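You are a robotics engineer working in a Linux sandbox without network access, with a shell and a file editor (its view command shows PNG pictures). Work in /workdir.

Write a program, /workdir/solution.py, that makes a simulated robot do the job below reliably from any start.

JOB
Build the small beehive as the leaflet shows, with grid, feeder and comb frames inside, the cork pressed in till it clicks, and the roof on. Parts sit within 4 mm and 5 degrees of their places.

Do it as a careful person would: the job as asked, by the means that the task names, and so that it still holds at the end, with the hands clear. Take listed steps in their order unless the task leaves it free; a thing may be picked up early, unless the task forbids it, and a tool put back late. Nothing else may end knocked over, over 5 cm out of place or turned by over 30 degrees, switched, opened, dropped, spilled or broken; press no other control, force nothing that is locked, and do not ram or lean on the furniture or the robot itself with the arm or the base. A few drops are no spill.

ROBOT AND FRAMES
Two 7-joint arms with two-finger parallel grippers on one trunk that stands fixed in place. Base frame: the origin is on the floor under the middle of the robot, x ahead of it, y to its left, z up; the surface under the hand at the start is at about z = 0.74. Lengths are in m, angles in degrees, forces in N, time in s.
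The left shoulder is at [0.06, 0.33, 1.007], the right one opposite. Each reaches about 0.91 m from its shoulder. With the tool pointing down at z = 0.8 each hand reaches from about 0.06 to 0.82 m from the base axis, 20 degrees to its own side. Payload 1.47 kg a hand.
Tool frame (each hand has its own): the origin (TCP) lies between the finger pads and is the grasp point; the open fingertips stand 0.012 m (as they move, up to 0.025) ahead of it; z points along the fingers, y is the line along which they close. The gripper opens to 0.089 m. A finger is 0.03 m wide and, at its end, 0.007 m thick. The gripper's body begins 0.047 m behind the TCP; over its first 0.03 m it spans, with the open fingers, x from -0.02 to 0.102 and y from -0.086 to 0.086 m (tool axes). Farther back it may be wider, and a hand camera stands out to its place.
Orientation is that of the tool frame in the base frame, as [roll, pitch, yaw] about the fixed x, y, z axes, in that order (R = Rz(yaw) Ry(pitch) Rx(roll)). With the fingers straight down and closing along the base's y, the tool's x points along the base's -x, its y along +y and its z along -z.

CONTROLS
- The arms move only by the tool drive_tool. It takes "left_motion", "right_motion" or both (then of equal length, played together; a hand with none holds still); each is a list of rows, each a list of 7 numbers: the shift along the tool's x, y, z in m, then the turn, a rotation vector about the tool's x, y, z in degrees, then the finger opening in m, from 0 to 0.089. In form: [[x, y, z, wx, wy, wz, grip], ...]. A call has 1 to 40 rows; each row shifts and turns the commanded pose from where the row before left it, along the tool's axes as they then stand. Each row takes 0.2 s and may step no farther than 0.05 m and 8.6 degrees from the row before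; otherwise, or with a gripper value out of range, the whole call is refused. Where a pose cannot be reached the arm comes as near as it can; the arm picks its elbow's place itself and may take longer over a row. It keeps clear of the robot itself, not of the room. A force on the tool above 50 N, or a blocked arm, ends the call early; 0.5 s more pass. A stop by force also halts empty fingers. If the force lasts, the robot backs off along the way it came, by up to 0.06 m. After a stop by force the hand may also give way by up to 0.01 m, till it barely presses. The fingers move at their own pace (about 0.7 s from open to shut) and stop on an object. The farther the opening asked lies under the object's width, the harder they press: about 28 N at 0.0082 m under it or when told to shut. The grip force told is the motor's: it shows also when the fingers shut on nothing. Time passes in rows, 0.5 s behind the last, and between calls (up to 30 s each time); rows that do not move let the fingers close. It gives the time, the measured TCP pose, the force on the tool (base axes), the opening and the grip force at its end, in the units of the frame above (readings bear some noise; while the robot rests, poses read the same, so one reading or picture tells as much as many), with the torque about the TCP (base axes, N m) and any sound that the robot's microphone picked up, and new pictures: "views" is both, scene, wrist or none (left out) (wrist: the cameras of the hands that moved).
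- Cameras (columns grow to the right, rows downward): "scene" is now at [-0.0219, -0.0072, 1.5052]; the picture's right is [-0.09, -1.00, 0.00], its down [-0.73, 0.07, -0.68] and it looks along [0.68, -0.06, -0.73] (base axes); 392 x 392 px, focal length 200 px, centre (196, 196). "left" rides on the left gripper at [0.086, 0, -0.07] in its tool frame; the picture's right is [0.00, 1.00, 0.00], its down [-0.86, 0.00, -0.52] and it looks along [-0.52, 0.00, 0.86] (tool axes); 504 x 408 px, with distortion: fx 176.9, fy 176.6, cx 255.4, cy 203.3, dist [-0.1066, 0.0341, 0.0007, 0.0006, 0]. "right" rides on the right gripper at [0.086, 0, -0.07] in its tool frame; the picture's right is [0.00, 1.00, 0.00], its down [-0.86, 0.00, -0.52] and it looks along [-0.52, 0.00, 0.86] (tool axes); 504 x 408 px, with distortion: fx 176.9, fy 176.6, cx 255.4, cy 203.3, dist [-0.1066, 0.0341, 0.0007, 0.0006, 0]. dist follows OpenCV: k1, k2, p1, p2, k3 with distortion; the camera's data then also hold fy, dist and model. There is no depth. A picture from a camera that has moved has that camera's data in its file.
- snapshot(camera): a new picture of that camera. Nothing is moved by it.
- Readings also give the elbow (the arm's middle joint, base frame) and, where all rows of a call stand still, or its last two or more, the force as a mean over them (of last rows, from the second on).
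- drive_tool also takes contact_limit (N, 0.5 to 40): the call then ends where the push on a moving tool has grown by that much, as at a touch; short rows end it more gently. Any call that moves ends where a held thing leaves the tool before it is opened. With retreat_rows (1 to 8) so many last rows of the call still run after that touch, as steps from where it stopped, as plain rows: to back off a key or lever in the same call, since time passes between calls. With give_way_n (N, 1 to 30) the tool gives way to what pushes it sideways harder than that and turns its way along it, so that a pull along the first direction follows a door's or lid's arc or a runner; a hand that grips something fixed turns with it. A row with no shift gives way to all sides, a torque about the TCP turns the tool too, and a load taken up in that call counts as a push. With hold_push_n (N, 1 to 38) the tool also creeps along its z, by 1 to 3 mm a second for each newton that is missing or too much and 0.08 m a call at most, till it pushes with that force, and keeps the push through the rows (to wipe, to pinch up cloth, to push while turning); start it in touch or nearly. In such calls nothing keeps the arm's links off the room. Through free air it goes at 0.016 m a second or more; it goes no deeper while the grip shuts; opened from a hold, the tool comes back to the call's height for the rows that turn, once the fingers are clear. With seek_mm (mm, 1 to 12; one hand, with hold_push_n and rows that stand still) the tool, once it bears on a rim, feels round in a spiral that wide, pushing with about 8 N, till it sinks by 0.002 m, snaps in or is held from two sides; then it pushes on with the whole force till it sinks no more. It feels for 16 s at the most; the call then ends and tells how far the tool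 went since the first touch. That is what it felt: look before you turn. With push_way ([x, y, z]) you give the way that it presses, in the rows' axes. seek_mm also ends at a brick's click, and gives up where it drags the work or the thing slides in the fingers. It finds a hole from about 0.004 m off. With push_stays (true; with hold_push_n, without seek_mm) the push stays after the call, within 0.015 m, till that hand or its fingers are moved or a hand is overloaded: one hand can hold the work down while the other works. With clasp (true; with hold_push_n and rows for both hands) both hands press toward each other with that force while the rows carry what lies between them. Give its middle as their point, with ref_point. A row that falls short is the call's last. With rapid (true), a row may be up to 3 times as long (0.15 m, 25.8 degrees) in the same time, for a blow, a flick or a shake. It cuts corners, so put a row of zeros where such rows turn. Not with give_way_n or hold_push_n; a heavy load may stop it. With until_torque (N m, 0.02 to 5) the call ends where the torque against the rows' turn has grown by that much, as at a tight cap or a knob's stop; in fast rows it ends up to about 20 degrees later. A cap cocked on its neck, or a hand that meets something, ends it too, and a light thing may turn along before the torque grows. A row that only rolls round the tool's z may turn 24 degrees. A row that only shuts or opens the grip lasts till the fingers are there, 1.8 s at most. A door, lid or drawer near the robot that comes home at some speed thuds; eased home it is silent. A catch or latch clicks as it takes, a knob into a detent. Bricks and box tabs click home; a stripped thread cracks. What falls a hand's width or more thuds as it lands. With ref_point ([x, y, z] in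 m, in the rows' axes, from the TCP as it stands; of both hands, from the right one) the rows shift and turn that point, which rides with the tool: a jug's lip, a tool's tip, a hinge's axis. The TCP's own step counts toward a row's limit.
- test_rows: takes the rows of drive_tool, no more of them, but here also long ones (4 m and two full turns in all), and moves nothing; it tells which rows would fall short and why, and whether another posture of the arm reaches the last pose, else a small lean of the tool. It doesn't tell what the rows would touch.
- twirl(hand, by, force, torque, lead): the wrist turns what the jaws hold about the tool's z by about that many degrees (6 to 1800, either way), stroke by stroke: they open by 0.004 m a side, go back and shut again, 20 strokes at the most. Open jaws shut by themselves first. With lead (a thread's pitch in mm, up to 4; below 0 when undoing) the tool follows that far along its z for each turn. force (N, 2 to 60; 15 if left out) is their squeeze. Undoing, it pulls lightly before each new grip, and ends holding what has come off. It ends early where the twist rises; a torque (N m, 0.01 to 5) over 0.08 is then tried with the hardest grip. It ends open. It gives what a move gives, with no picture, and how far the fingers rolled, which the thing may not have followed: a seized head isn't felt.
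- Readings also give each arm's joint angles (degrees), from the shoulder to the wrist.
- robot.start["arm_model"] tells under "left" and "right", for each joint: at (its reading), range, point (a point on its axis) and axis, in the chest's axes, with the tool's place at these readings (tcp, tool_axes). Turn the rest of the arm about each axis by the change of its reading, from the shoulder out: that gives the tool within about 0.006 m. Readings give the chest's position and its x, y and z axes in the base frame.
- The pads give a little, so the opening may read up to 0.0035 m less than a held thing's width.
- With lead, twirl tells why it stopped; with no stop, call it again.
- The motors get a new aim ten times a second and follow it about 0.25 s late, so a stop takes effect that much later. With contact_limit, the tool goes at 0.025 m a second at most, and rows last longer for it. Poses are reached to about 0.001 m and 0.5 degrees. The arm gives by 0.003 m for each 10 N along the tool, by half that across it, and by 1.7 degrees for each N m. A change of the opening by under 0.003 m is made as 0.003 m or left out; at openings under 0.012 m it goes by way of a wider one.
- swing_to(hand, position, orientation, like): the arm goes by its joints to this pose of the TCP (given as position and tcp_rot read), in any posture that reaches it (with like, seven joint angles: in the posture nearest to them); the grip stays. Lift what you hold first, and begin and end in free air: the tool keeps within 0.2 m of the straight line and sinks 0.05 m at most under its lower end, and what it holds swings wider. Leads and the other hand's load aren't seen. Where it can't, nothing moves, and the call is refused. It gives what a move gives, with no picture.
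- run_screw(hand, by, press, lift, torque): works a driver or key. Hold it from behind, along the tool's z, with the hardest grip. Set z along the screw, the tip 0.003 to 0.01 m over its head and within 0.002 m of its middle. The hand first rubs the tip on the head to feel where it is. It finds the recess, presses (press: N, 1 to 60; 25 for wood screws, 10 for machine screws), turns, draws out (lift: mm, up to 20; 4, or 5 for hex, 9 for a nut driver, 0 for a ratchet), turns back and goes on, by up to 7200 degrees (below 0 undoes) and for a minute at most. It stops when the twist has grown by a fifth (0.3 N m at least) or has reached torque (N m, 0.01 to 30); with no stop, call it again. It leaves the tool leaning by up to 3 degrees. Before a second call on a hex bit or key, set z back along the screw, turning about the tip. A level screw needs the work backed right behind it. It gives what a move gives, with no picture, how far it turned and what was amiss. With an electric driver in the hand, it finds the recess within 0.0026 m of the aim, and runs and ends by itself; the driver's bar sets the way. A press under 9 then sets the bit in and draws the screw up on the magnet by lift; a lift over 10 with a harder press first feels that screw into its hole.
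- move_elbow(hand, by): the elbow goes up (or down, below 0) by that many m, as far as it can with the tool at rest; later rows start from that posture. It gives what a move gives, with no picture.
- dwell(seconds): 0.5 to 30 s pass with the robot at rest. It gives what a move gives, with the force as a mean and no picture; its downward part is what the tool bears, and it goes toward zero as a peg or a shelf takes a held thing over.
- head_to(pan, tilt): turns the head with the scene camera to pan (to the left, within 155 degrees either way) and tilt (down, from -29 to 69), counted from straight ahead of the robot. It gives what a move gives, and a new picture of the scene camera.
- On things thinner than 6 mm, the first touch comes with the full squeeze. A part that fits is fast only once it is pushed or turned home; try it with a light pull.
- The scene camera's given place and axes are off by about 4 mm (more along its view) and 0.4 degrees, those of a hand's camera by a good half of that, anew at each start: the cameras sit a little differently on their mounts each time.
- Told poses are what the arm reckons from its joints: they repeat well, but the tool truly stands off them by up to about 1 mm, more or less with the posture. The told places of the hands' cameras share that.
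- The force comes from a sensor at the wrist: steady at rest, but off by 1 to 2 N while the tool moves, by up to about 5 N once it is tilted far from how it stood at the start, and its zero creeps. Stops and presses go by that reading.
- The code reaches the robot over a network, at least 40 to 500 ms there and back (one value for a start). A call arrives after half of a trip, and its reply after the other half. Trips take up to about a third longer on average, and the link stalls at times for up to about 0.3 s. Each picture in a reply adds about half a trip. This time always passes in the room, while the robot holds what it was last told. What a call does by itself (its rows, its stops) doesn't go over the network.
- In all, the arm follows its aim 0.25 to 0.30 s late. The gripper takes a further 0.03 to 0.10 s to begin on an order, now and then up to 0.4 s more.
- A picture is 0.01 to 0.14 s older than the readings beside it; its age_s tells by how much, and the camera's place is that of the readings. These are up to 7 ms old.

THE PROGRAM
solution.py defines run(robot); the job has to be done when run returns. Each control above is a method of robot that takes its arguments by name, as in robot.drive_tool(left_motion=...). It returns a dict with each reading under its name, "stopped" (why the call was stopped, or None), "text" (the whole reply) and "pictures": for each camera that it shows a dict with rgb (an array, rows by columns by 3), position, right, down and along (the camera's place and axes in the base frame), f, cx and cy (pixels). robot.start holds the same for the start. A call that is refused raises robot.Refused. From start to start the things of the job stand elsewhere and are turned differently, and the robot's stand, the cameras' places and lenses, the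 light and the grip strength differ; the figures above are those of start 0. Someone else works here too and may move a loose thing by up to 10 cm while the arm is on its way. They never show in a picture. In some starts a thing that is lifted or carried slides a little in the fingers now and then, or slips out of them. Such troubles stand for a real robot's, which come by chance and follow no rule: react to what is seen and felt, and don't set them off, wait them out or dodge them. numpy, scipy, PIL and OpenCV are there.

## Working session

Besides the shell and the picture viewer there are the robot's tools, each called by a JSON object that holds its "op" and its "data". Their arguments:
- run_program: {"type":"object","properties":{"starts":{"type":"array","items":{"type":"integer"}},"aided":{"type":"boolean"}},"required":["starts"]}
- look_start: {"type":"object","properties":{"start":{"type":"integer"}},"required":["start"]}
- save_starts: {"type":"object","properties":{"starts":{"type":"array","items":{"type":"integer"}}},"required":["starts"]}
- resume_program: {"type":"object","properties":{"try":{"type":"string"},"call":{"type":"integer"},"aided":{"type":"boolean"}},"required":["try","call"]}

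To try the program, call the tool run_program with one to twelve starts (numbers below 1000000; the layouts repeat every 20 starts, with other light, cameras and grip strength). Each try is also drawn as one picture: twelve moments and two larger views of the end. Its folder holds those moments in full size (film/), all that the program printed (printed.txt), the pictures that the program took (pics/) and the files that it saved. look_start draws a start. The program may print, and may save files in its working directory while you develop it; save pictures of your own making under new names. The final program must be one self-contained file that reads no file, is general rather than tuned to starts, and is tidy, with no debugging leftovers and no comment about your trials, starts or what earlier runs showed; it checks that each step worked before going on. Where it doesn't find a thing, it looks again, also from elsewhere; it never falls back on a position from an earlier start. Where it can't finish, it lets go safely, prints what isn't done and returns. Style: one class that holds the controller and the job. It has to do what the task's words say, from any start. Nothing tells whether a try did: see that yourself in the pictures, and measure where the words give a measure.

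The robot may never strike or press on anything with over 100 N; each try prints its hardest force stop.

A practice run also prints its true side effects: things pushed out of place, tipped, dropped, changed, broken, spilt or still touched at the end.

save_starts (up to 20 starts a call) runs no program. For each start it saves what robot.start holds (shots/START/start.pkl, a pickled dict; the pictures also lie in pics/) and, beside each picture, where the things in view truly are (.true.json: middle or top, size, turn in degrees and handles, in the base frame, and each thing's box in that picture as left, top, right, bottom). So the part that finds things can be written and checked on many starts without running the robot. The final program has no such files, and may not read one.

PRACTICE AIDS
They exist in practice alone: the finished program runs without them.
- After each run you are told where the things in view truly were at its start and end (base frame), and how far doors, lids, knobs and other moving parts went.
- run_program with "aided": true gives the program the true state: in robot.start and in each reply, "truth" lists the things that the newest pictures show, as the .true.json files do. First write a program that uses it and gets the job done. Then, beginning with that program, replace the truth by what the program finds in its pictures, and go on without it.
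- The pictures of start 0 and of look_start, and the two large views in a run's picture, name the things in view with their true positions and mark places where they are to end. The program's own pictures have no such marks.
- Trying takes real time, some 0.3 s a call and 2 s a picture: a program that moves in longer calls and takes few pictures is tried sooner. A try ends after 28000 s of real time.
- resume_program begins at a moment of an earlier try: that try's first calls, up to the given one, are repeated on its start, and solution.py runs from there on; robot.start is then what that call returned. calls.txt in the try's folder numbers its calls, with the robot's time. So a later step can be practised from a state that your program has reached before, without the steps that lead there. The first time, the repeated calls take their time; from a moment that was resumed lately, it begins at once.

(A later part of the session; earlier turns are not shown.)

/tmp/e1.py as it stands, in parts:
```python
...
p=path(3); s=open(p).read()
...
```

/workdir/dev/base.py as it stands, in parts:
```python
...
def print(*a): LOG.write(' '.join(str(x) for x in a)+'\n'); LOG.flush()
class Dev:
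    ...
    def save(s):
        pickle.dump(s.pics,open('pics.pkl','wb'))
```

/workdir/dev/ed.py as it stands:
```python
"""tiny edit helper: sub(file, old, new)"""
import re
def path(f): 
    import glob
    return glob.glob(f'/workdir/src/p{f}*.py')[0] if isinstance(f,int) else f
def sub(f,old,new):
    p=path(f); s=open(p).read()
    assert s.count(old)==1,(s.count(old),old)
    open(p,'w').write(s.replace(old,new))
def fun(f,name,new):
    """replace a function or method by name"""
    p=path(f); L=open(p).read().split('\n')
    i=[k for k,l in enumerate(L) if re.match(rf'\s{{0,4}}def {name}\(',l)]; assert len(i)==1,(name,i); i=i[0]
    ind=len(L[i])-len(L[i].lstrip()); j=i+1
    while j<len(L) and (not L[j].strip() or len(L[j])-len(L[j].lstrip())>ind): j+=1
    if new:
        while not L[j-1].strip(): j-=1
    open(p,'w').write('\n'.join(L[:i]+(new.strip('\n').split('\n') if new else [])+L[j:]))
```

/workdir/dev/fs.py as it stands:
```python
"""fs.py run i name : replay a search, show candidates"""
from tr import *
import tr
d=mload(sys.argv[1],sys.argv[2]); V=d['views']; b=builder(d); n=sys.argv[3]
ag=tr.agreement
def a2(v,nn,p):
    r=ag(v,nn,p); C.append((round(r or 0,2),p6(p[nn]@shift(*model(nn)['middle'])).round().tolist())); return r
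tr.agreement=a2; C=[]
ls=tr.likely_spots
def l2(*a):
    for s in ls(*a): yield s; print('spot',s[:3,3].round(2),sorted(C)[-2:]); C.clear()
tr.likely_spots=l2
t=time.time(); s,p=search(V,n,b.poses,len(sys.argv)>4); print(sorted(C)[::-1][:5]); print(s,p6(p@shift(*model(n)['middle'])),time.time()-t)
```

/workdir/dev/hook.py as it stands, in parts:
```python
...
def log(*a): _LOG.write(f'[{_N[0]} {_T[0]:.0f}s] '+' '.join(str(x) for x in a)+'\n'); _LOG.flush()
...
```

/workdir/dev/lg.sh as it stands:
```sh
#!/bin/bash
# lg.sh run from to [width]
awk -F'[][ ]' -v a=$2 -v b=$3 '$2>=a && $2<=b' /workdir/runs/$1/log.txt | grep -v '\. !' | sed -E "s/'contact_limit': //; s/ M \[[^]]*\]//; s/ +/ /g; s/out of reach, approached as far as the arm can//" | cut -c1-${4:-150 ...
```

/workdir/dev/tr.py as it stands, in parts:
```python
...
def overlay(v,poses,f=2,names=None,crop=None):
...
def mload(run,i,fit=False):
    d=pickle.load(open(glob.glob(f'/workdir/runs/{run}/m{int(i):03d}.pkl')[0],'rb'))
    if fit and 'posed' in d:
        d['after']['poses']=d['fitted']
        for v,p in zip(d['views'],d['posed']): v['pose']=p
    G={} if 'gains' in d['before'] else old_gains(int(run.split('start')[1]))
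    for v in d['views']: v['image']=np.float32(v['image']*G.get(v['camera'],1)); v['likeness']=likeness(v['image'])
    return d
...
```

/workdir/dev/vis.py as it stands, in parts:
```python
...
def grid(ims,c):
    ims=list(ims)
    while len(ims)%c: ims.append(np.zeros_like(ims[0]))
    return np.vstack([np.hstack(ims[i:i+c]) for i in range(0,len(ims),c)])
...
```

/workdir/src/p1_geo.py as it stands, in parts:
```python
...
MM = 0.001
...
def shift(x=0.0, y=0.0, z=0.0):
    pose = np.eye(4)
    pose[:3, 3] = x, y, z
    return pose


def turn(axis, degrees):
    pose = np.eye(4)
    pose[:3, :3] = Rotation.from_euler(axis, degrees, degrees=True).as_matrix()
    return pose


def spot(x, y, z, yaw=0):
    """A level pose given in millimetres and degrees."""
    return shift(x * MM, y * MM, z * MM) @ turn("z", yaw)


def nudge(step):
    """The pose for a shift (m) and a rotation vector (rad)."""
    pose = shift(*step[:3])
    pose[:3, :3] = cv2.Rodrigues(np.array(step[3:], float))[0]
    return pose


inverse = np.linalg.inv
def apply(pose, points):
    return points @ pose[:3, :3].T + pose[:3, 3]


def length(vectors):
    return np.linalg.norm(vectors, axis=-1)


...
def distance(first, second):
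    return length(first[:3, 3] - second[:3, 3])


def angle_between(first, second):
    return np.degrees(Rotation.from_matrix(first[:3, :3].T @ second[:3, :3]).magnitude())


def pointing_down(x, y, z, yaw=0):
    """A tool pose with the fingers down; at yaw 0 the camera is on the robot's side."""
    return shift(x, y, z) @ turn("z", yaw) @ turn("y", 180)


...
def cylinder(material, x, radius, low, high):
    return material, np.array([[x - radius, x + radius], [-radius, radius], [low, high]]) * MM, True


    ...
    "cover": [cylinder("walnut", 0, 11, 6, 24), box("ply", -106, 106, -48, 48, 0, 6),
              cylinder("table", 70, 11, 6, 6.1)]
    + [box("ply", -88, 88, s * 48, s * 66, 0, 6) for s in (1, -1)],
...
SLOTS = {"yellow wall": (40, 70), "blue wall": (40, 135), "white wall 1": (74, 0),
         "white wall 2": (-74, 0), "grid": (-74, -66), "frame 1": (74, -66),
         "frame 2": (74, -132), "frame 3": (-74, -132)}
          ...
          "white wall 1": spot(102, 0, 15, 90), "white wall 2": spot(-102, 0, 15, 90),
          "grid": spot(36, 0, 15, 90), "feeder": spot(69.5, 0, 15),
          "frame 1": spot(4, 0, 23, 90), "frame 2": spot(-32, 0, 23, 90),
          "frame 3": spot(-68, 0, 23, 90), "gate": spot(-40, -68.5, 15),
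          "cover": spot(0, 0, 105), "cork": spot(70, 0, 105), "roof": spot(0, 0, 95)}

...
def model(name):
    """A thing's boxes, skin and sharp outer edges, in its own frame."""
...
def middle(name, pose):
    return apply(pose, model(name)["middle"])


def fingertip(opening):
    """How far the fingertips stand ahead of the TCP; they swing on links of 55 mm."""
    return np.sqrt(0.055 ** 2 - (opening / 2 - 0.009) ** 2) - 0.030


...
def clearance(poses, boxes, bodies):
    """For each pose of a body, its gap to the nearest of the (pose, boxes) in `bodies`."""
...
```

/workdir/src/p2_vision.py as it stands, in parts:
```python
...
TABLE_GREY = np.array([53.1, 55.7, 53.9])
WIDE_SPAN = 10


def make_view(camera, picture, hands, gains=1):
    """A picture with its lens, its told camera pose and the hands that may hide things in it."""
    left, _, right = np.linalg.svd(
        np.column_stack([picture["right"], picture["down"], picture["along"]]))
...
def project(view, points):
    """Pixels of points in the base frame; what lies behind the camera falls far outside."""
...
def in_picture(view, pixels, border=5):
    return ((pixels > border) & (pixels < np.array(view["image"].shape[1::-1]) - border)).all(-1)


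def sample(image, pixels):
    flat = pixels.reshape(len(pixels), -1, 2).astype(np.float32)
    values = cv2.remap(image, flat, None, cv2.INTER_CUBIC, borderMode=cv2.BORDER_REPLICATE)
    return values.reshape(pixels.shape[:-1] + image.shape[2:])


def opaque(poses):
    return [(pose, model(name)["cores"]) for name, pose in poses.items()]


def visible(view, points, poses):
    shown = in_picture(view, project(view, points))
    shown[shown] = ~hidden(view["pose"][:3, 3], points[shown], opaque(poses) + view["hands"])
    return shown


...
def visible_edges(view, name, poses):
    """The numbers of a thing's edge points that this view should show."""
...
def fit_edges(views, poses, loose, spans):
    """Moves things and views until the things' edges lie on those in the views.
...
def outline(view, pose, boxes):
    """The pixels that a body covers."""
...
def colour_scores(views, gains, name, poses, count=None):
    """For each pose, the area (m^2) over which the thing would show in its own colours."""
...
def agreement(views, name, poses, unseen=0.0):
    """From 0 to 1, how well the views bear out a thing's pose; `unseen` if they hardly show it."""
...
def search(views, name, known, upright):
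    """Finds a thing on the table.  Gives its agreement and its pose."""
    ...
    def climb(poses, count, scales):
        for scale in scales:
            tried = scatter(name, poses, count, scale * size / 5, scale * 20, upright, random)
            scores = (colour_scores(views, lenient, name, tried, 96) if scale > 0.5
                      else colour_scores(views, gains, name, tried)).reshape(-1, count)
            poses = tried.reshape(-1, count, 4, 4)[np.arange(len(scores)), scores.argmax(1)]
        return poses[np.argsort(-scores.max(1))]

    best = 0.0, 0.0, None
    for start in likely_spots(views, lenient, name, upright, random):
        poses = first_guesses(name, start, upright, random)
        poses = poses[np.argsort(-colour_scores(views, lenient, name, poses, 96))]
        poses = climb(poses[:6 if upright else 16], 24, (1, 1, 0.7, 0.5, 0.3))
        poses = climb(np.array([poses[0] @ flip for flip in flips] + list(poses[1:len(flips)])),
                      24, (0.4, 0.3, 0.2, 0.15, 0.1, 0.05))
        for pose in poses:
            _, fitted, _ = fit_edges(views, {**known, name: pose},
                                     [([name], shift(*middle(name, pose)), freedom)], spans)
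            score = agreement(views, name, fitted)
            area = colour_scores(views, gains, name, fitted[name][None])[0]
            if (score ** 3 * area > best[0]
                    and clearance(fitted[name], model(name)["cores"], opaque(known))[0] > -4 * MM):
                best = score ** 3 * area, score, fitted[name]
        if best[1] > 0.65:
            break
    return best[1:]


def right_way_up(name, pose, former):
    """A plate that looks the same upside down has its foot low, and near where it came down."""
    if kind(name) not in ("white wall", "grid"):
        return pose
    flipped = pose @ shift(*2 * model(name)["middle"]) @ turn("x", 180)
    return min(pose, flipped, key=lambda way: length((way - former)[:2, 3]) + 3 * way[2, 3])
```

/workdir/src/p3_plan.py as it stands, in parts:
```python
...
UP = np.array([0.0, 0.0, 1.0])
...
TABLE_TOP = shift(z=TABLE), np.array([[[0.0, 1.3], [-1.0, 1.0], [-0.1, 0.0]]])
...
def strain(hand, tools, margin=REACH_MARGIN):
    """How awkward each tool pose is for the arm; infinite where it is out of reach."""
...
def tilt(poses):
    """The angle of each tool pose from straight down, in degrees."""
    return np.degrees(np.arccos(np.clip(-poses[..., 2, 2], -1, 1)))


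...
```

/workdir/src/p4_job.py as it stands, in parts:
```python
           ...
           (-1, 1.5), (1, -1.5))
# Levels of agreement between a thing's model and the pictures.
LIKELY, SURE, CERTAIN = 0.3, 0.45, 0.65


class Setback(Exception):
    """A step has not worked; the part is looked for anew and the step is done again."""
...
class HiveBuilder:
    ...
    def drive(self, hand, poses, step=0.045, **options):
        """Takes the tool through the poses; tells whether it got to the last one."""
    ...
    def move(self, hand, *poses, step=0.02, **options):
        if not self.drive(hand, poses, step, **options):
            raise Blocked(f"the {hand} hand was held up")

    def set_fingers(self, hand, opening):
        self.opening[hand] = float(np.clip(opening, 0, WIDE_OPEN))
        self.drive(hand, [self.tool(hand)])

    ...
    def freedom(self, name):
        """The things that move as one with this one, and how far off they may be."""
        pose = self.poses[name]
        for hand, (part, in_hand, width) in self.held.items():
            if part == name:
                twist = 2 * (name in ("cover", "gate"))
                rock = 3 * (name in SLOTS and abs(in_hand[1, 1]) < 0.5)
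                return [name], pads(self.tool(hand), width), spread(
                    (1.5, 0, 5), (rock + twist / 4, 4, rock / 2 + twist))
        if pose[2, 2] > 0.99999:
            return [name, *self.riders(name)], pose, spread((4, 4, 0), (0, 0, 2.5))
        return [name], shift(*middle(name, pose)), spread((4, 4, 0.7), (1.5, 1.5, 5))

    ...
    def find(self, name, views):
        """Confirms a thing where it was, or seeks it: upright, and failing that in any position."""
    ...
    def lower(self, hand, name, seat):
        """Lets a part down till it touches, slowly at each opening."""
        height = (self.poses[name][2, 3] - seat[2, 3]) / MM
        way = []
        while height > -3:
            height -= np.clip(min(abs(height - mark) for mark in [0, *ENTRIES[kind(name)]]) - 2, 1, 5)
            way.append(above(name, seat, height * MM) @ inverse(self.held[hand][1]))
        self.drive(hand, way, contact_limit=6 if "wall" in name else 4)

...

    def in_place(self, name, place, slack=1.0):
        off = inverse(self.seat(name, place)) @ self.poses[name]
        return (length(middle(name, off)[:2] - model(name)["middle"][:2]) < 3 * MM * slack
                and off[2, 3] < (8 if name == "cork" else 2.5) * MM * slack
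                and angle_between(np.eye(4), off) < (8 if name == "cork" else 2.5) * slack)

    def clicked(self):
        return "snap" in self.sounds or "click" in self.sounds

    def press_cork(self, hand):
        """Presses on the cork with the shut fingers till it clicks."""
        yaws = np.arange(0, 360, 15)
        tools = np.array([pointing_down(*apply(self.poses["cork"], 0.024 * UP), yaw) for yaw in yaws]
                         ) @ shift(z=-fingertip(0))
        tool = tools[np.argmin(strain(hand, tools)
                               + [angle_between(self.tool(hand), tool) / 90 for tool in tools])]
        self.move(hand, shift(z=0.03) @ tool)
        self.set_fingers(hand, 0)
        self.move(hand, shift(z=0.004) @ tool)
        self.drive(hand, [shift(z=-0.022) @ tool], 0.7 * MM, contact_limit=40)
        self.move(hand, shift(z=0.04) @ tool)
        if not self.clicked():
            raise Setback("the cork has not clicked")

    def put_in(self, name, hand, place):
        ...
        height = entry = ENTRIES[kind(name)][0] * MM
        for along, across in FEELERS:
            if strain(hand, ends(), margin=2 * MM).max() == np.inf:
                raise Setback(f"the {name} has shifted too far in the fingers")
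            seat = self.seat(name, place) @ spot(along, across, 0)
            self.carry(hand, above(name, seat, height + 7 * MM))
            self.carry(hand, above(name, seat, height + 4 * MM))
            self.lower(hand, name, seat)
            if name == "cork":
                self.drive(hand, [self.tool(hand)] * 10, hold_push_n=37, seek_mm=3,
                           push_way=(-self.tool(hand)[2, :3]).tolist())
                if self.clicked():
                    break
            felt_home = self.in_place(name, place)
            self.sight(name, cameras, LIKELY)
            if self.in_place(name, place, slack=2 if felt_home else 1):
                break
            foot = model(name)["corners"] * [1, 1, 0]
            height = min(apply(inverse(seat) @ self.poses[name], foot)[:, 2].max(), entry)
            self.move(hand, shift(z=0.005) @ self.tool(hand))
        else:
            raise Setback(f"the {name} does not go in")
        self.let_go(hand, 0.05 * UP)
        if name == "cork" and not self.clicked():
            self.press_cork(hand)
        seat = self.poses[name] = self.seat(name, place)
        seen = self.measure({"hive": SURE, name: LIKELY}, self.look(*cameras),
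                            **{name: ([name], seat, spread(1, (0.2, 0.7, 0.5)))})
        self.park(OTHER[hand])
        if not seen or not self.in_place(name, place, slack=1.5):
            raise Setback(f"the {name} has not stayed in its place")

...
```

View /workdir/view/a.png

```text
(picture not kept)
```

```bash
cd /workdir/dev && export OMP_NUM_THREADS=1 OPENBLAS_NUM_THREADS=1 && cat > c1.py <<'EOF'
from tr import *
import re
cases=[]
for run in ['014_start1','015_start12']+[f'020_start{s}' for s in (3,4,5,7,8,9,10,11)]:
    L=open(f'/workdir/runs/{run}/log.txt').read()
    m=re.search(r' m(\d+) \w+ \| cork [^\n]*\| hive',L); z=re.search(r'lower cork from .* to \(\S+ \S+ (\S+)',L)
    cases.append((run,int(m[1]),float(z[1])))
ims=[]
for run,i,z in cases[2:]:
    d=mload(run,i,True); P=d['after']['poses']; v=d['views'][0]
    f=6; im=overlay(v,P,f,['cork','cover'])[::-1,::-1]
    u=(project(v,apply(P['cork'],np.array([[0,0,0.0]])))[0]*f).astype(int)
    ims.append(im[u[1]-250:u[1]+290,u[0]-160:u[0]+160][::-1,::-1]); print(run,i,z)
vis.save('a',vis.grid(ims,4))
EOF
python3 c1.py
```

```text
020_start3 66 1.1
020_start4 61 6.1
020_start5 77 5.7
020_start7 63 2.0
020_start8 67 6.3
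020_start9 64 1.9
020_start10 61 5.8
020_start11 67 5.7
```

View /workdir/view/a.png

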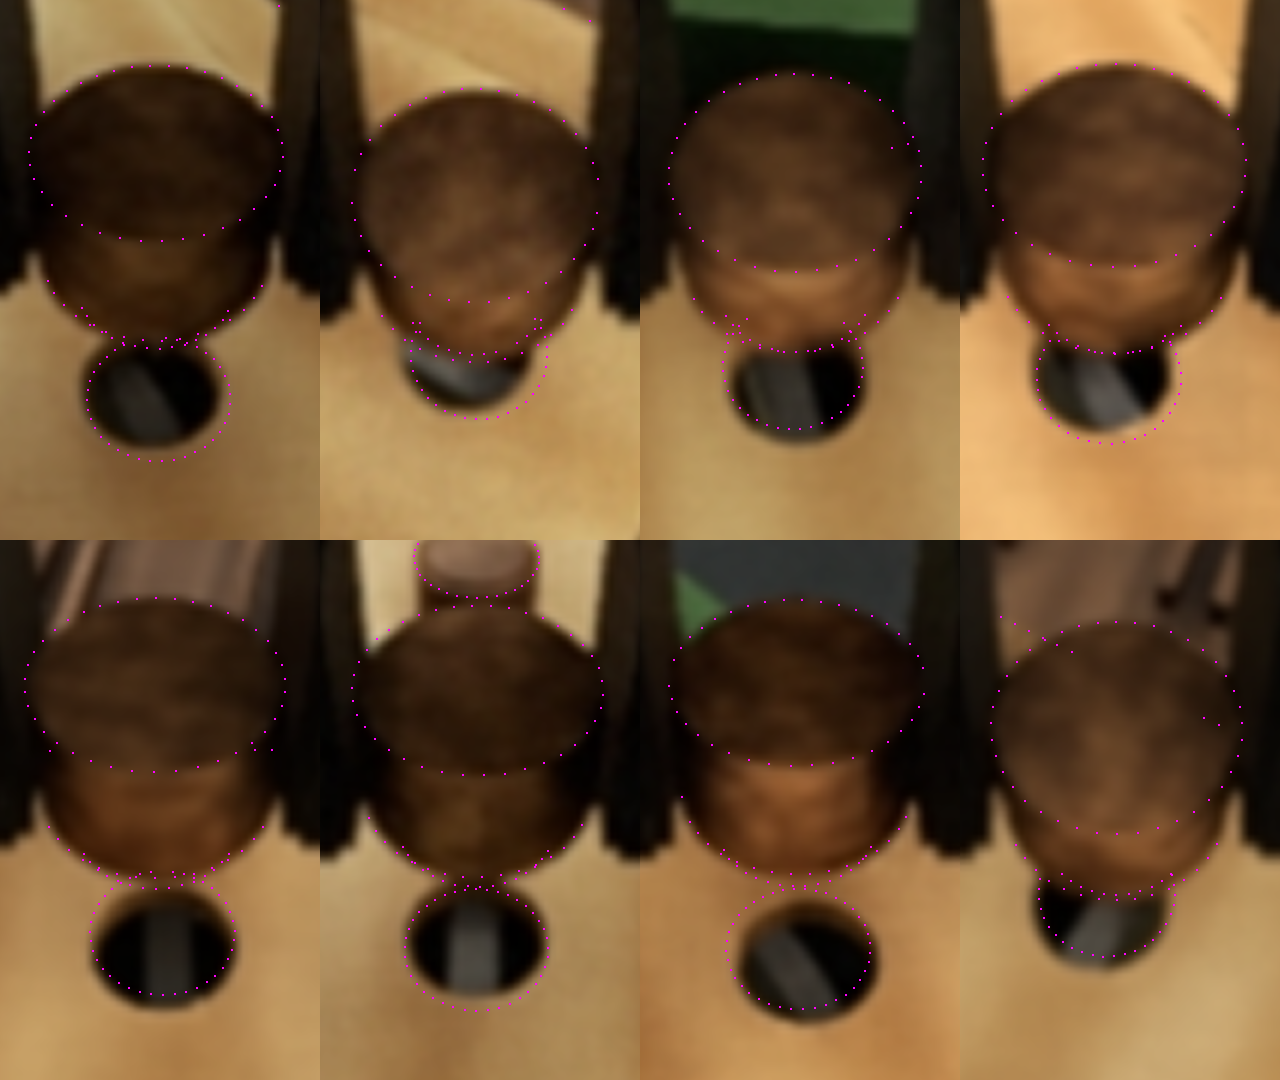

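```bash
cd /workdir/dev && export OMP_NUM_THREADS=1 OPENBLAS_NUM_THREADS=1 && cat > c2.py <<'EOF'
from tr import *
import re
from scipy.optimize import least_squares
for run in ['014_start1','015_start12']+[f'020_start{s}' for s in (3,4,5,7,8,9,10,11)]:
    L=open(f'/workdir/runs/{run}/log.txt').read(); out=run
    ms=[re.findall(r' m(\d+) \w \| cover',L)[0],re.findall(r' m(\d+) \w+ \| cover [^\n]*\| hive',L)[-1],re.search(r' m(\d+) \w+ \| cork [^\n]*\| hive',L)[1]]
    for i in ms:
        d=mload(run,i,True); P=d['after']['poses']
        for v in d['views']:
            a=np.radians(np.arange(0,360,6)); r=np.arange(5,17,0.2)
            pts=np.stack([68.5+r*np.cos(a)[:,None],r*np.sin(a)[:,None],6+0*r*a[:,None]],-1)*MM
            ok=visible(v,apply(P['cover'],pts[:,45]+[0,0,.001]),P)&visible(v,apply(P['cover'],pts[:,15]+[0,0,.001]),P)
            if ok.sum()<30: continue
            g=sample(v['image'],project(v,apply(P['cover'],pts))); g=g[...,0]-g[...,2]*.7
            k=np.diff(g,axis=1).argmax(1); q=(pts[np.arange(len(a)),k][ok,:2])/MM
            s=least_squares(lambda p:length(q-p[:2])-p[2],[69,0,11],loss='soft_l1',f_scale=.2).x
            out+=' '+str(s.round(1))
    print(out)
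EOF
python3 c2.py
```

```text
014_start1 [67.2  0.3 10.4] [67.3 -0.  10.7] [67.1 -1.1  9.3] [68.  -0.1 10.3] [66.8 -0.3 10.4]
015_start12 [67.2  0.1 10.4] [67.5  0.4 10.8] [68.3 -1.5  8.1] [67.7 -0.9 10.1] [67.9  0.9  9.9]
020_start3 [67.5 -0.2 10.4] [67.9  0.1 10.4] [65.5  0.2  8.3] [68.2 -0.7 10.1] [66.7 -0.1  8. ]
020_start4 [67.2  0.1 10.1] [67.   1.1 10. ] [66.3  0.9  9. ] [67.3  0.6 11.1] [66.7  1.1  9.3]
020_start5 [67.6 -0.  10.4] [67.5  0.2 10.4] [65.4  0.3  9.6] [66.6  0.1  9.9] [66.2 -0.1 10. ]
020_start7 [67.1  0.2 10.4] [67.4  0.  10.7] [67.1  0.1  8.9] [67.8 -0.2 10.6] [67.7 -1.   9.8]
020_start8 [67.5 -0.4 10.7] [67.6 -0.3 10.7] [68.2 -0.2 10.1] [67.2 -0.5 10.2] [67.8  0.1 10.1]
020_start9 [67.2  0.3 10.2] [67.5  0.5 10.5] [66.2 -0.2  8.8] [68.  -0.1 10.4] [66.1 -0.2  9.3]
020_start10 [67.3 -0.  10. ] [67.8  0.1 10.4] [67.3 -0.5  9.4] [67.3 -0.  10.5] [65.3 -0.4  9.6]
020_start11 [67.7 -0.1 10.5] [67.7 -0.1 10.5] [67.8  1.1  9.1] [68.1 -0.1 11. ] [67.5 -0.5  9.3]
```

```bash
cd /workdir/dev && cat > /tmp/e6.py <<'EOF'
from ed import *
sub(1,'cylinder("table", 70, 11, 6, 6.1)','cylinder("table", 67.5, 10.4, 6, 6.1)')
sub(1,'"cork": spot(70, 0, 105)','"cork": spot(67.5, 0, 105)')
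sub(1,'"feeder": spot(69.5, 0, 15)','"feeder": spot(68.5, 0, 15)')
sub(4,'''            if name == "cork":
                self.drive(hand, [self.tool(hand)] * 10, hold_push_n=37, seek_mm=3,
                           push_way=(-self.tool(hand)[2, :3]).tolist())
                if self.clicked():
                    break
''','')
sub(4,"while height > -3:","while height > -12:")
fun(4,'in_place','''
    def in_place(self, name, place, slack=1.0):
        off = inverse(self.seat(name, place)) @ self.poses[name]
        aside = length(middle(name, off)[:2] - model(name)["middle"][:2])
        if name == "cork":
            return self.clicked() or max(aside, off[2, 3]) < 3.6 * MM * slack
        return (aside < 3 * MM * slack and off[2, 3] < 2.5 * MM * slack
                and angle_between(np.eye(4), off) < 2.5 * slack)
''')
fun(4,'press_cork','''
    def press_cork(self, hand, seat):
        """Presses on the cork with the shut fingers till it clicks."""
        tools = np.array([pointing_down(*apply(seat, 0.026 * UP), yaw) for yaw in range(0, 360, 15)]
                         ) @ shift(z=-fingertip(0))
        tools = np.vstack([tools @ shift(z=0.025) @ turn("y", lean) @ shift(z=-0.025)
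                           for lean in (0, 10, -10)])
        tool = tools[np.argmin(strain(hand, tools) + tilt(tools) / 3
                               + [angle_between(self.tool(hand), tool) / 90 for tool in tools])]
        self.move(hand, shift(z=0.02) @ tool)
        self.set_fingers(hand, 0)
        self.move(hand, shift(z=0.003) @ tool)
        self.drive(hand, [shift(z=-0.028) @ tool], 0.85 * MM, contact_limit=40)
        self.drive(hand, [shift(z=0.04) @ tool], 0.01)
        self.set_fingers(hand, 0.04)
        if not self.clicked():
            raise Setback("the cork has not clicked")
''')
sub(4,'''        if name == "cork" and not self.clicked():
            self.press_cork(hand)
        seat = self.poses[name] = self.seat(name, place)
''','''        seat = self.poses[name] = self.seat(name, place)
        if name == "cork" and not self.clicked():
            self.press_cork(hand, seat)
''')
EOF
PYTHONPATH=. python3 /tmp/e6.py; cd ..; a=$(grep 'STEP gate' runs/020_start2/log.txt | sed -E 's/\[([0-9]+).*/\1/'); dev/lg.sh 020_start2 $a $((a+70)) 190 | grep -vE 'swing|find m.* (hive|rack|lea|cover|cork|roof)' | head -40; grep "find m.* gate" runs/020_start2/log.txt
```

```text
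[424 858s] INPLACE frame 3 True (-0.8 -1.1 0.1 0.0 -0.2 -0.1) truth [-0.9 -1. -0. ] yaw 0 tilt 0
[424 858s] STEP gate cpu 221
[424 858s] plan gate 5.5 right w44 lean0 (0.0 14.3 18.1 52.4 -52.4 78.5) left w18 lean0 (-0.0 -24.6 76.8 -123.4 123.4 8.1)
[425 863s] . drive l 10 [0.6848, -0.0087, 1.0606] F [0.4, 0.2, 0.4] w 0.0232
[426 864s] . drive l 1 [0.6854, -0.0086, 1.06] F [0.3, 0.3, 0.1] w 0.0888
[430 874s] . drive r 10 [0.4334, 0.2138, 0.8972] F [-0.3, -0.2, 0.0] w 0.0888
[431 874s] m56 r | gate 0.97 (-2.0 0.5 3.5 0.7 2.6 -1.6) 
[432 876s] . drive r 1 [0.4334, 0.2138, 0.8972] F [-0.2, -0.1, 0.1] w 0.054
[433 878s] . drive r 8 [0.4331, 0.2184, 0.8267] F [-0.1, -0.2, -0.2] w 0.054
[434 878s] m57 rr | gate 0.99 (0.0 -1.7 0.1 0.4 0.0 1.0) 
[435 881s] . drive r 3 {6} [0.4414, 0.2162, 0.7753] F [-0.2, -0.2, -0.2] w 0.054
[436 883s] . drive r 1 [0.4414, 0.2166, 0.776] F [-0.4, -0.4, 2.2] w 0.0435
[436 883s] took gate w 0.0435 force 27.8
[437 884s] . drive r 1 {15} [0.4417, 0.2167, 0.7905] F [-0.2, -0.4, -0.7] w 0.0435
[438 887s] . drive r 10 [0.4396, 0.2121, 1.0603] F [-0.1, 0.1, -0.3] w 0.0435
[438 887s] plan gate 5.4 right w44 lean0 (0.0 14.3 18.1 52.4 -52.4 78.5) left w18 lean0 (-0.0 -24.6 76.8 -123.4 123.4 8.1)
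[441 896s] . drive r 10 [0.51, -0.13, 1.0499] F [0.4, -0.1, -0.9] w 0.0435
[446 903s] m58 rl | gate 0.50 (-0.2 -3.0 0.5 0.7 0.6 0.5) 
[447 906s] . drive l 1 [0.5103, 0.0361, 1.1094] F [1.1, 0.0, -0.4] w 0.0275
[448 908s] . drive l 7 [0.5088, -0.0141, 1.0759] F [1.1, -0.2, -0.4] w 0.0275
[450 908s] m59 rl | gate 0.55 (-0.2 -0.7 0.2 -0.5 0.5 0.4) 
[451 911s] . drive l 3 {6} [0.5089, -0.0582, 1.0526] F [1.3, 0.1, -0.3] w 0.0275
[452 912s] . drive l 1 [0.509, -0.0583, 1.0525] F [1.1, 0.0, -0.4] w 0.0
[452 912s] SETBACK the fingers have missed the gate
[453 913s] . drive l 1 [0.5089, -0.0583, 1.0525] F [1.1, 0.0, -0.4] w 0.0081
[454 914s] . drive l 1 [0.5089, -0.0583, 1.0525] F [1.3, 0.2, -0.4] w 0.0888
[470 942s] . drive l 10 [0.4194, 0.0206, 1.0597] F [0.5, 0.2, 0.2] w 0.0888
[471 945s] plan gate 5.4 right w44 lean0 (0.3 18.0 17.4 51.1 -53.5 78.3) left w18 lean0 (-0.0 -24.6 76.8 -123.4 123.4 8.1)
[473 957s] . drive r 10 [0.5106, -0.1307, 1.0504] F [0.5, -0.2, -0.8] w 0.0435
[477 960s] m61 rl | gate 0.55 (-0.1 -0.1 0.1 0.1 0.3 0.3) 
[478 963s] . drive l 1 [0.5102, 0.0378, 1.1075] F [1.4, 0.0, -0.6] w 0.0281
[479 964s] . drive l 6 [0.5089, -0.0144, 1.0767] F [1.4, 0.2, -0.5] w 0.0281
[481 964s] m62 rl | gate 0.55 (-0.0 0.2 -0.3 -0.2 0.2 0.2) 
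[482 968s] . drive l 3 {6} [0.5099, -0.0576, 1.0529] F [1.5, 0.0, -0.4] w 0.0281
[483 969s] . drive l 1 [0.5101, -0.0575, 1.053] F [1.2, 0.1, -0.5] w 0.0
[483 969s] SETBACK the fingers have missed the gate
[484 970s] . drive l 1 [0.5101, -0.0575, 1.0529] F [1.4, 0.1, -0.5] w 0.0081
[485 972s] . drive l 1 [0.5101, -0.0575, 1.0529] F [1.4, 0.2, -0.3] w 0.0883
[33 61s]  find m1 gate True (467.7 220.2 745.9 3.0 149.4 96.3) 0.89
[109 236s]  find m9 gate True (444.4 215.0 750.6 -14.2 143.1 97.8) 0.68
[153 346s]  find m12 gate True (444.1 217.1 749.9 -11.1 146.1 95.4) 0.76
```

```bash
cd /workdir/dev && cat > zz.py <<'EOF'
"""zz.py run name half i j ... : zoomed overlays about one part -> view/a.png"""
from tr import *
ims=[]; n=sys.argv[2]; h=int(sys.argv[3]); f=max(1,160//h)
for i in sys.argv[4:]:
    d=mload(sys.argv[1],i,True); P=d['after']['poses']
    for v in d['views']:
        u=project(v,middle(n,P[n])[None])[0]
        if not in_picture(v,u): continue
        v['image']=255*(np.clip(v['image'],0,255)/255)**0.7
        im=overlay(v,P,f,[n]); im=im if v['camera']=='scene' else im[::-1,::-1]
        im=cv2.getRectSubPix(np.ascontiguousarray(im),(2*h*f,2*h*f),tuple(((u*f).round()+.5).tolist()))
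        ims.append(im if v['camera']=='scene' else im[::-1,::-1])
vis.save('a',vis.grid(ims,min(4,len(ims))))
EOF
python3 zz.py 020_start2 gate 53 57 58 59 62
```

```text
(no output)
```

View /workdir/view/a.png

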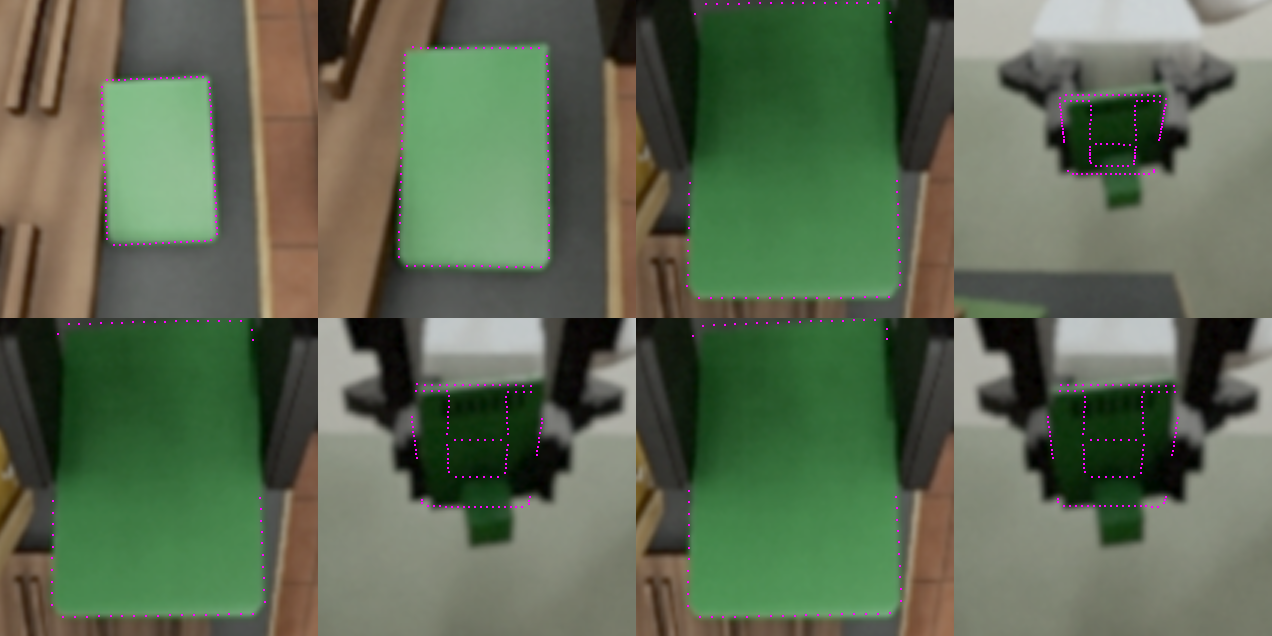

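```bash
cd /workdir/dev && cat > zf.py <<'EOF'
"""zf.py run name half i j.. : overlays of the pose that find() logged"""
from tr import *
import re
ims=[]; n=sys.argv[2]; h=int(sys.argv[3]); f=max(1,110//h); L=open(f'/workdir/runs/{sys.argv[1]}/log.txt').read()
for i in sys.argv[4:]:
    d=mload(sys.argv[1],i); P=d['after']['poses']
    q=np.array(re.search(rf'find m{i} {n} True \(([^)]*)\)',L)[1].split(),float)
    P[n]=nudge([*q[:3]*MM,*np.radians(q[3:])])@shift(*-model(n)['middle'])
    for v in sorted(d['views'],key=lambda v:-len(visible_edges(v,n,P))/distance(v['pose'],P[n]))[:6]:
        u=project(v,middle(n,P[n])[None])[0]
        v['image']=255*(np.clip(v['image'],0,255)/255)**0.7
        im=overlay(v,P,f,[n]); im=im if v['camera']=='scene' else im[::-1,::-1]
        im=cv2.getRectSubPix(np.ascontiguousarray(im),(2*h*f,2*h*f),tuple(((u*f).round()+.5).tolist()))
        ims.append(im if v['camera']=='scene' else im[::-1,::-1])
vis.save('a',vis.grid(ims,6))
EOF
python3 zf.py 020_start2 gate 36 1 9 12
```

```text
(no output)
```

View /workdir/view/a.png

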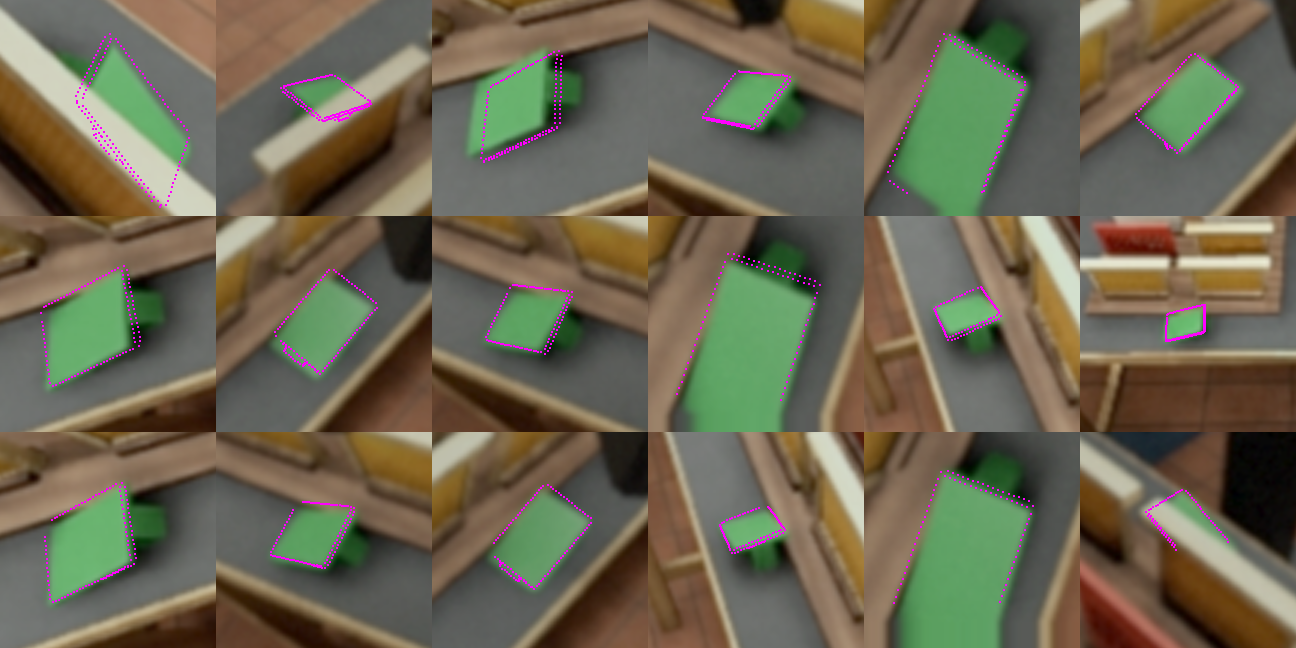

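```bash
cd /workdir/dev && cat > /tmp/e7.py <<'EOF'
from ed import *
sub(2,'''    best = 0.0, 0.0, None
    for start in likely_spots''','''    def fit(pose):
        _, fitted, _ = fit_edges(views, {**known, name: pose},
                                 [([name], shift(*middle(name, pose)), freedom)], spans)
        room = clearance(fitted[name], model(name)["cores"], opaque(known) + [TABLE_TOP])[0]
        score = agreement(views, name, fitted) * (room > -4 * MM)
        return Match(score ** 3 * colour_scores(views, gains, name, fitted[name][None])[0],
                     score, fitted[name])

    def best_of(*matches):
        return max(matches, key=lambda match: match.merit)

    best = Match(0.0, 0.0, None)
    for start in likely_spots''')
sub(2,'''        for pose in poses:
            _, fitted, _ = fit_edges(views, {**known, name: pose},
                                     [([name], shift(*middle(name, pose)), freedom)], spans)
            score = agreement(views, name, fitted)
            area = colour_scores(views, gains, name, fitted[name][None])[0]
            if (score ** 3 * area > best[0]
                    and clearance(fitted[name], model(name)["cores"], opaque(known))[0] > -4 * MM):
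                best = score ** 3 * area, score, fitted[name]
        if best[1] > 0.65:
            break
    return best[1:]
''','''        matches = [fit(pose) for pose in poses]
        if not upright:
            matches += [fit(flipped(name, best_of(*matches).pose, axis)) for axis in "xyz"]
        best = best_of(best, *matches)
        if best.score > CERTAIN:
            break
    return best.score, best.pose


def flipped(name, pose, axis):
    """A part turned over within its outline."""
    centre = shift(z=model(name)["middle"][2])
    return pose @ centre @ turn(axis, 180) @ inverse(centre)
''')
sub(2,"score = agreement(views, name, fitted) * (room > -4 * MM)","score = agreement(views, name, fitted) * (1 if room > -4 * MM else 0.4)")
sub(2,'''    flipped = pose @ shift(*2 * model(name)["middle"]) @ turn("x", 180)
    return min(pose, flipped, key=lambda way: length((way - former)[:2, 3]) + 3 * way[2, 3])
''','''    return min(pose, flipped(name, pose, "x"),
               key=lambda way: length((way - former)[:2, 3]) + 3 * way[2, 3])
''')
sub(4,'''# Levels of agreement between a thing's model and the pictures.
LIKELY, SURE, CERTAIN = 0.3, 0.45, 0.65
''','')
sub(2,'''WIDE_SPAN = 10
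''','''WIDE_SPAN = 10
# Levels of agreement between a thing's model and the pictures.
LIKELY, SURE, CERTAIN = 0.3, 0.45, 0.65

Match = collections.namedtuple("Match", "merit score pose")
''')
sub(4,'''                twist = 2 * (name in ("cover", "gate"))
                rock = 3 * (name in SLOTS and abs(in_hand[1, 1]) < 0.5)
''','''                twist, rock = 2 * (name in ("cover", "gate")), 3 * (width > 0.04)
''')
EOF
PYTHONPATH=.:$PYTHONPATH python3 /tmp/e7.py; sed -i 's/def a2(v,nn,p):/def a2(v,nn,p,*a):/' fs.py; export OMP_NUM_THREADS=1 OPENBLAS_NUM_THREADS=1; python3 fs.py 020_start2 12 gate | tail -2 | cut -c1-400; cd ..; for s in 0 3 5 9; do echo == $s; grep -B6 -E 'SETBACK.*(met some|missed|not where)' runs/020_start$s/log.txt | grep -vE "swing|drive . (10|8|9) " | sed -E "s/'contact_limit': //; s/ +/ /g; s/; the commanded.*//; s/ M \[[^]]*\]//" | cut -c1-150; done;  grep -E "find m.* (yellow wall|frame 1) |plan (yellow|frame 1)" runs/020_start0/log.txt | cut -c1-170 | uniq -f2 | head -30
```

```text
[]
0.4708333333333333 [ 441.8  215.6  765.8    4.6  114.5 -135.2] 11.8924081325531
== 0
[80 202s] m5 r | yellow wall 0.64 (0.3 0.3 0.1 0.1 0.1 0.2) 
[81 204s] . drive r 1 [0.589, -0.0027, 0.95] F [0.1, 0.3, 0.1] w 0.0189
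[83 206s] m6 rr | yellow wall 0.63 (0.1 0.2 -0.0 0.0 -0.0 0.0) 
[84 208s] . drive r 3 {6} [0.6068, 0.0071, 0.8687] F [0.3, 0.0, 1.3] w 0.0184
[84 208s] . ! stopped in row 2 (right hand): the force on the tool changed by as much as was asked []
[84 208s] SETBACK the fingers have met something on their way to the yellow wall
--
[615 1236s] m66 l | frame 1 0.76 (-0.4 -0.4 -0.2 -0.4 -0.0 0.3) 
[616 1237s] . drive l 1 [0.3596, 0.058, 0.8901] F [0.1, -0.1, -0.8] w 0.0888
[617 1239s] . drive l 7 [0.3594, 0.0588, 0.8203] F [0.2, -0.1, -0.6] w 0.0888
[618 1239s] m67 ll | frame 1 0.80 (-0.1 -0.5 0.1 -0.4 -0.0 -0.2) 
[619 1242s] . drive l 3 {6} [0.3668, 0.0643, 0.7709] F [0.0, -0.3, -0.6] w 0.0888
[620 1244s] . drive l 1 [0.3663, 0.0604, 0.7761] F [-5.2, -3.0, 9.0] w 0.0168
[620 1244s] SETBACK the fingers have missed the frame 1
--
[658 1326s] m69 l | frame 1 0.77 (0.3 -0.3 -0.9 -0.4 -0.0 0.1) 
[659 1328s] . drive l 1 [0.3973, 0.0572, 0.8911] F [-0.2, -0.3, -0.9] w 0.0888
[660 1330s] . drive l 7 [0.3982, 0.0575, 0.8217] F [-0.3, -0.2, -1.2] w 0.0888
[661 1330s] m70 ll | frame 1 0.79 (-0.0 -0.2 -0.0 -0.3 -0.0 -0.1) 
[662 1332s] . drive l 3 {6} [0.4064, 0.0637, 0.7719] F [-0.2, -0.2, -1.0] w 0.0888
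[663 1334s] . drive l 1 [0.409, 0.0623, 0.7775] F [-0.2, 0.6, 9.0] w 0.0104
[663 1334s] SETBACK the fingers have missed the frame 1
== 3
[666 1316s] m85 r | roof 0.93 (-0.6 0.0 -0.0 0.0 0.0 -0.0) 
[667 1317s] . drive r 1 [0.5601, -0.4905, 0.9355] F [0.1, -0.7, -0.2] w 0.0296
[669 1319s] m86 r | roof 0.98 (0.0 -0.0 -0.0 0.0 0.0 -0.0) 
[670 1322s] . drive r 3 {6} [0.5594, -0.4911, 0.8349] F [-0.1, -0.8, 0.6] w 0.0296
[670 1322s] . ! stopped in row 3 (right hand): the force on the tool changed by as much as was asked []
[670 1322s] SETBACK the fingers have met something on their way to the roof
== 5
[80 219s] m5 r | yellow wall 0.50 (1.5 -0.3 0.5 0.2 -0.3 0.1) 
[81 221s] . drive r 1 [0.5228, 0.0497, 0.9443] F [0.1, 0.3, 0.1] w 0.0648
[82 223s] . drive r 7 [0.5225, 0.0525, 0.8745] F [0.0, 0.2, 0.3] w 0.0648
[83 223s] m6 rr | yellow wall 0.50 (-0.0 -0.3 -0.1 -0.3 0.0 0.0) 
[84 226s] . drive r 3 {6} [0.5532, 0.0493, 0.8349] F [0.1, 0.4, 0.3] w 0.0648
[85 228s] . drive r 1 [0.5528, 0.0497, 0.8349] F [0.1, 0.3, 0.2] w 0.0
[85 228s] SETBACK the fingers have missed the yellow wall
--
[120 314s] m8 l | yellow wall 0.93 (1.9 1.0 0.4 0.0 -0.6 -0.4) 
[121 317s] . drive l 1 [0.5883, 0.2079, 0.9195] F [-1.5, -0.4, 0.2] w 0.0181
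[122 320s] . drive l 11 [0.5897, 0.2064, 0.8167] F [-1.6, 0.1, 0.7] w 0.0181
[123 320s] m9 ll | yellow wall 0.77 (-0.1 -0.1 -0.2 -0.1 0.1 0.0) 
[123 320s] SETBACK the yellow wall is not where it was
== 9
[193 399s] m27 l | feeder 0.92 (-0.5 -0.5 0.0 0.0 0.0 0.0) 
[194 401s] . drive l 1 [0.3375, -0.0663, 0.9361] F [0.0, -0.1, 0.0] w 0.0176
[195 403s] . drive l 7 [0.337, -0.0679, 0.8663] F [0.4, -0.2, 0.2] w 0.0176
[196 403s] m28 l | feeder 0.28 (-8.5 -8.3 0.0 0.0 0.0 -1.1) FAIL
[196 403s] SETBACK the feeder is not where it was
[32 62s]  plan yellow wall 0.9 right w8 lean0 (1.8 0.0 78.5 -0.0 -165.0 -0.0)
[43 112s]  plan yellow wall 0.3 right w8 lean0 (1.8 0.0 78.5 -0.0 -165.0 -0.0)
[76 165s]  find m4 frame 1 True (461.4 171.7 796.0 -0.0 -0.0 -99.7) 0.69
[76 165s]  find m4 yellow wall True (622.4 -35.3 799.1 -16.2 9.0 -58.6) 0.62
[76 165s]  plan yellow wall 5.5 right w8 lean-3 (-45.0 0.0 78.8 0.0 180.0 0.0)
[116 265s]  find m7 frame 1 True (461.4 171.7 796.0 -0.0 -0.0 -99.7) 0.69
[116 265s]  find m7 yellow wall True (623.7 -34.9 797.6 11.4 19.6 118.7) 0.80
[116 265s]  plan yellow wall 8.4 left w8 lean0 (74.5 -0.0 100.9 -176.5 0.0 35.1) right w8 lean0 (-20.9 0.0 78.7 0.0 172.5 0.0)
[126 311s]  plan yellow wall 5.3 left w8 lean0 (74.5 -0.0 100.9 -176.5 0.0 35.1) right w8 lean0 (-20.9 0.0 78.7 0.0 172.5 0.0)
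[141 335s]  plan yellow wall 0.2 right w8 lean0 (-20.9 0.0 78.7 0.0 172.5 0.0)
[342 681s]  find m38 frame 1 True (461.3 171.6 796.0 -0.0 -0.0 -99.7) 0.67
[369 739s]  plan frame 1 0.4 right w16 lean0 (-0.0 0.0 79.0 0.0 180.0 0.0)
[414 818s]  find m46 frame 1 False  
[442 883s]  find m47 frame 1 True (461.0 171.5 796.4 -0.4 -0.3 80.5) 0.75
[442 883s]  plan frame 1 0.4 right w16 lean0 (0.0 -0.0 79.0 -180.0 0.0 0.0)
[473 948s]  plan frame 1 0.3 right w16 lean0 (0.0 -0.0 79.0 -180.0 0.0 0.0)
[518 1025s]  find m55 frame 1 True (356.7 81.3 754.9 91.5 -45.9 -38.9) 0.80
[518 1025s]  plan frame 1 7.1 left w82 lean0 (20.0 16.2 41.0 90.0 0.0 0.0) right w16 lean0 (-22.0 -0.0 79.0 -180.0 0.0 0.0)
[561 1114s]  find m58 frame 1 True (356.5 81.0 755.1 92.0 -45.9 -38.9) 0.78
[561 1114s]  plan frame 1 7.1 left w82 lean0 (20.0 16.2 41.0 90.0 0.0 0.0) right w16 lean0 (-22.0 -0.0 79.0 -180.0 0.0 0.0)
[609 1221s]  plan frame 1 7.0 left w82 lean0 (20.0 16.2 41.0 90.0 0.0 0.0) right w16 lean0 (-22.0 -0.0 79.0 -180.0 0.0 0.0)
[654 1304s]  find m68 frame 1 True (382.3 96.4 756.0 94.0 -44.6 -36.7) 0.77
[654 1304s]  plan frame 1 7.3 left w82 lean0 (40.0 16.2 41.0 90.0 0.0 0.0) right w16 lean0 (0.0 -0.0 79.0 -180.0 0.0 0.0)
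[695 1387s]  find m71 frame 1 True (409.3 109.2 756.5 93.4 -40.4 -38.4) 0.57
[695 1387s]  plan frame 1 7.1 left w82 lean0 (20.0 16.2 41.0 90.0 0.0 0.0) right w16 lean0 (-22.0 -0.0 79.0 -180.0 0.0 0.0)
[706 1420s]  plan frame 1 5.4 left w82 lean0 (20.0 16.2 41.0 90.0 0.0 -0.0) right w16 lean0 (-22.0 -0.0 79.0 -180.0 0.0 0.0)
[739 1476s]  find m74 frame 1 False  
[767 1540s]  find m75 frame 1 False  
[795 1605s]  find m76 frame 1 False  
[823 1671s]  find m77 frame 1 False  
```

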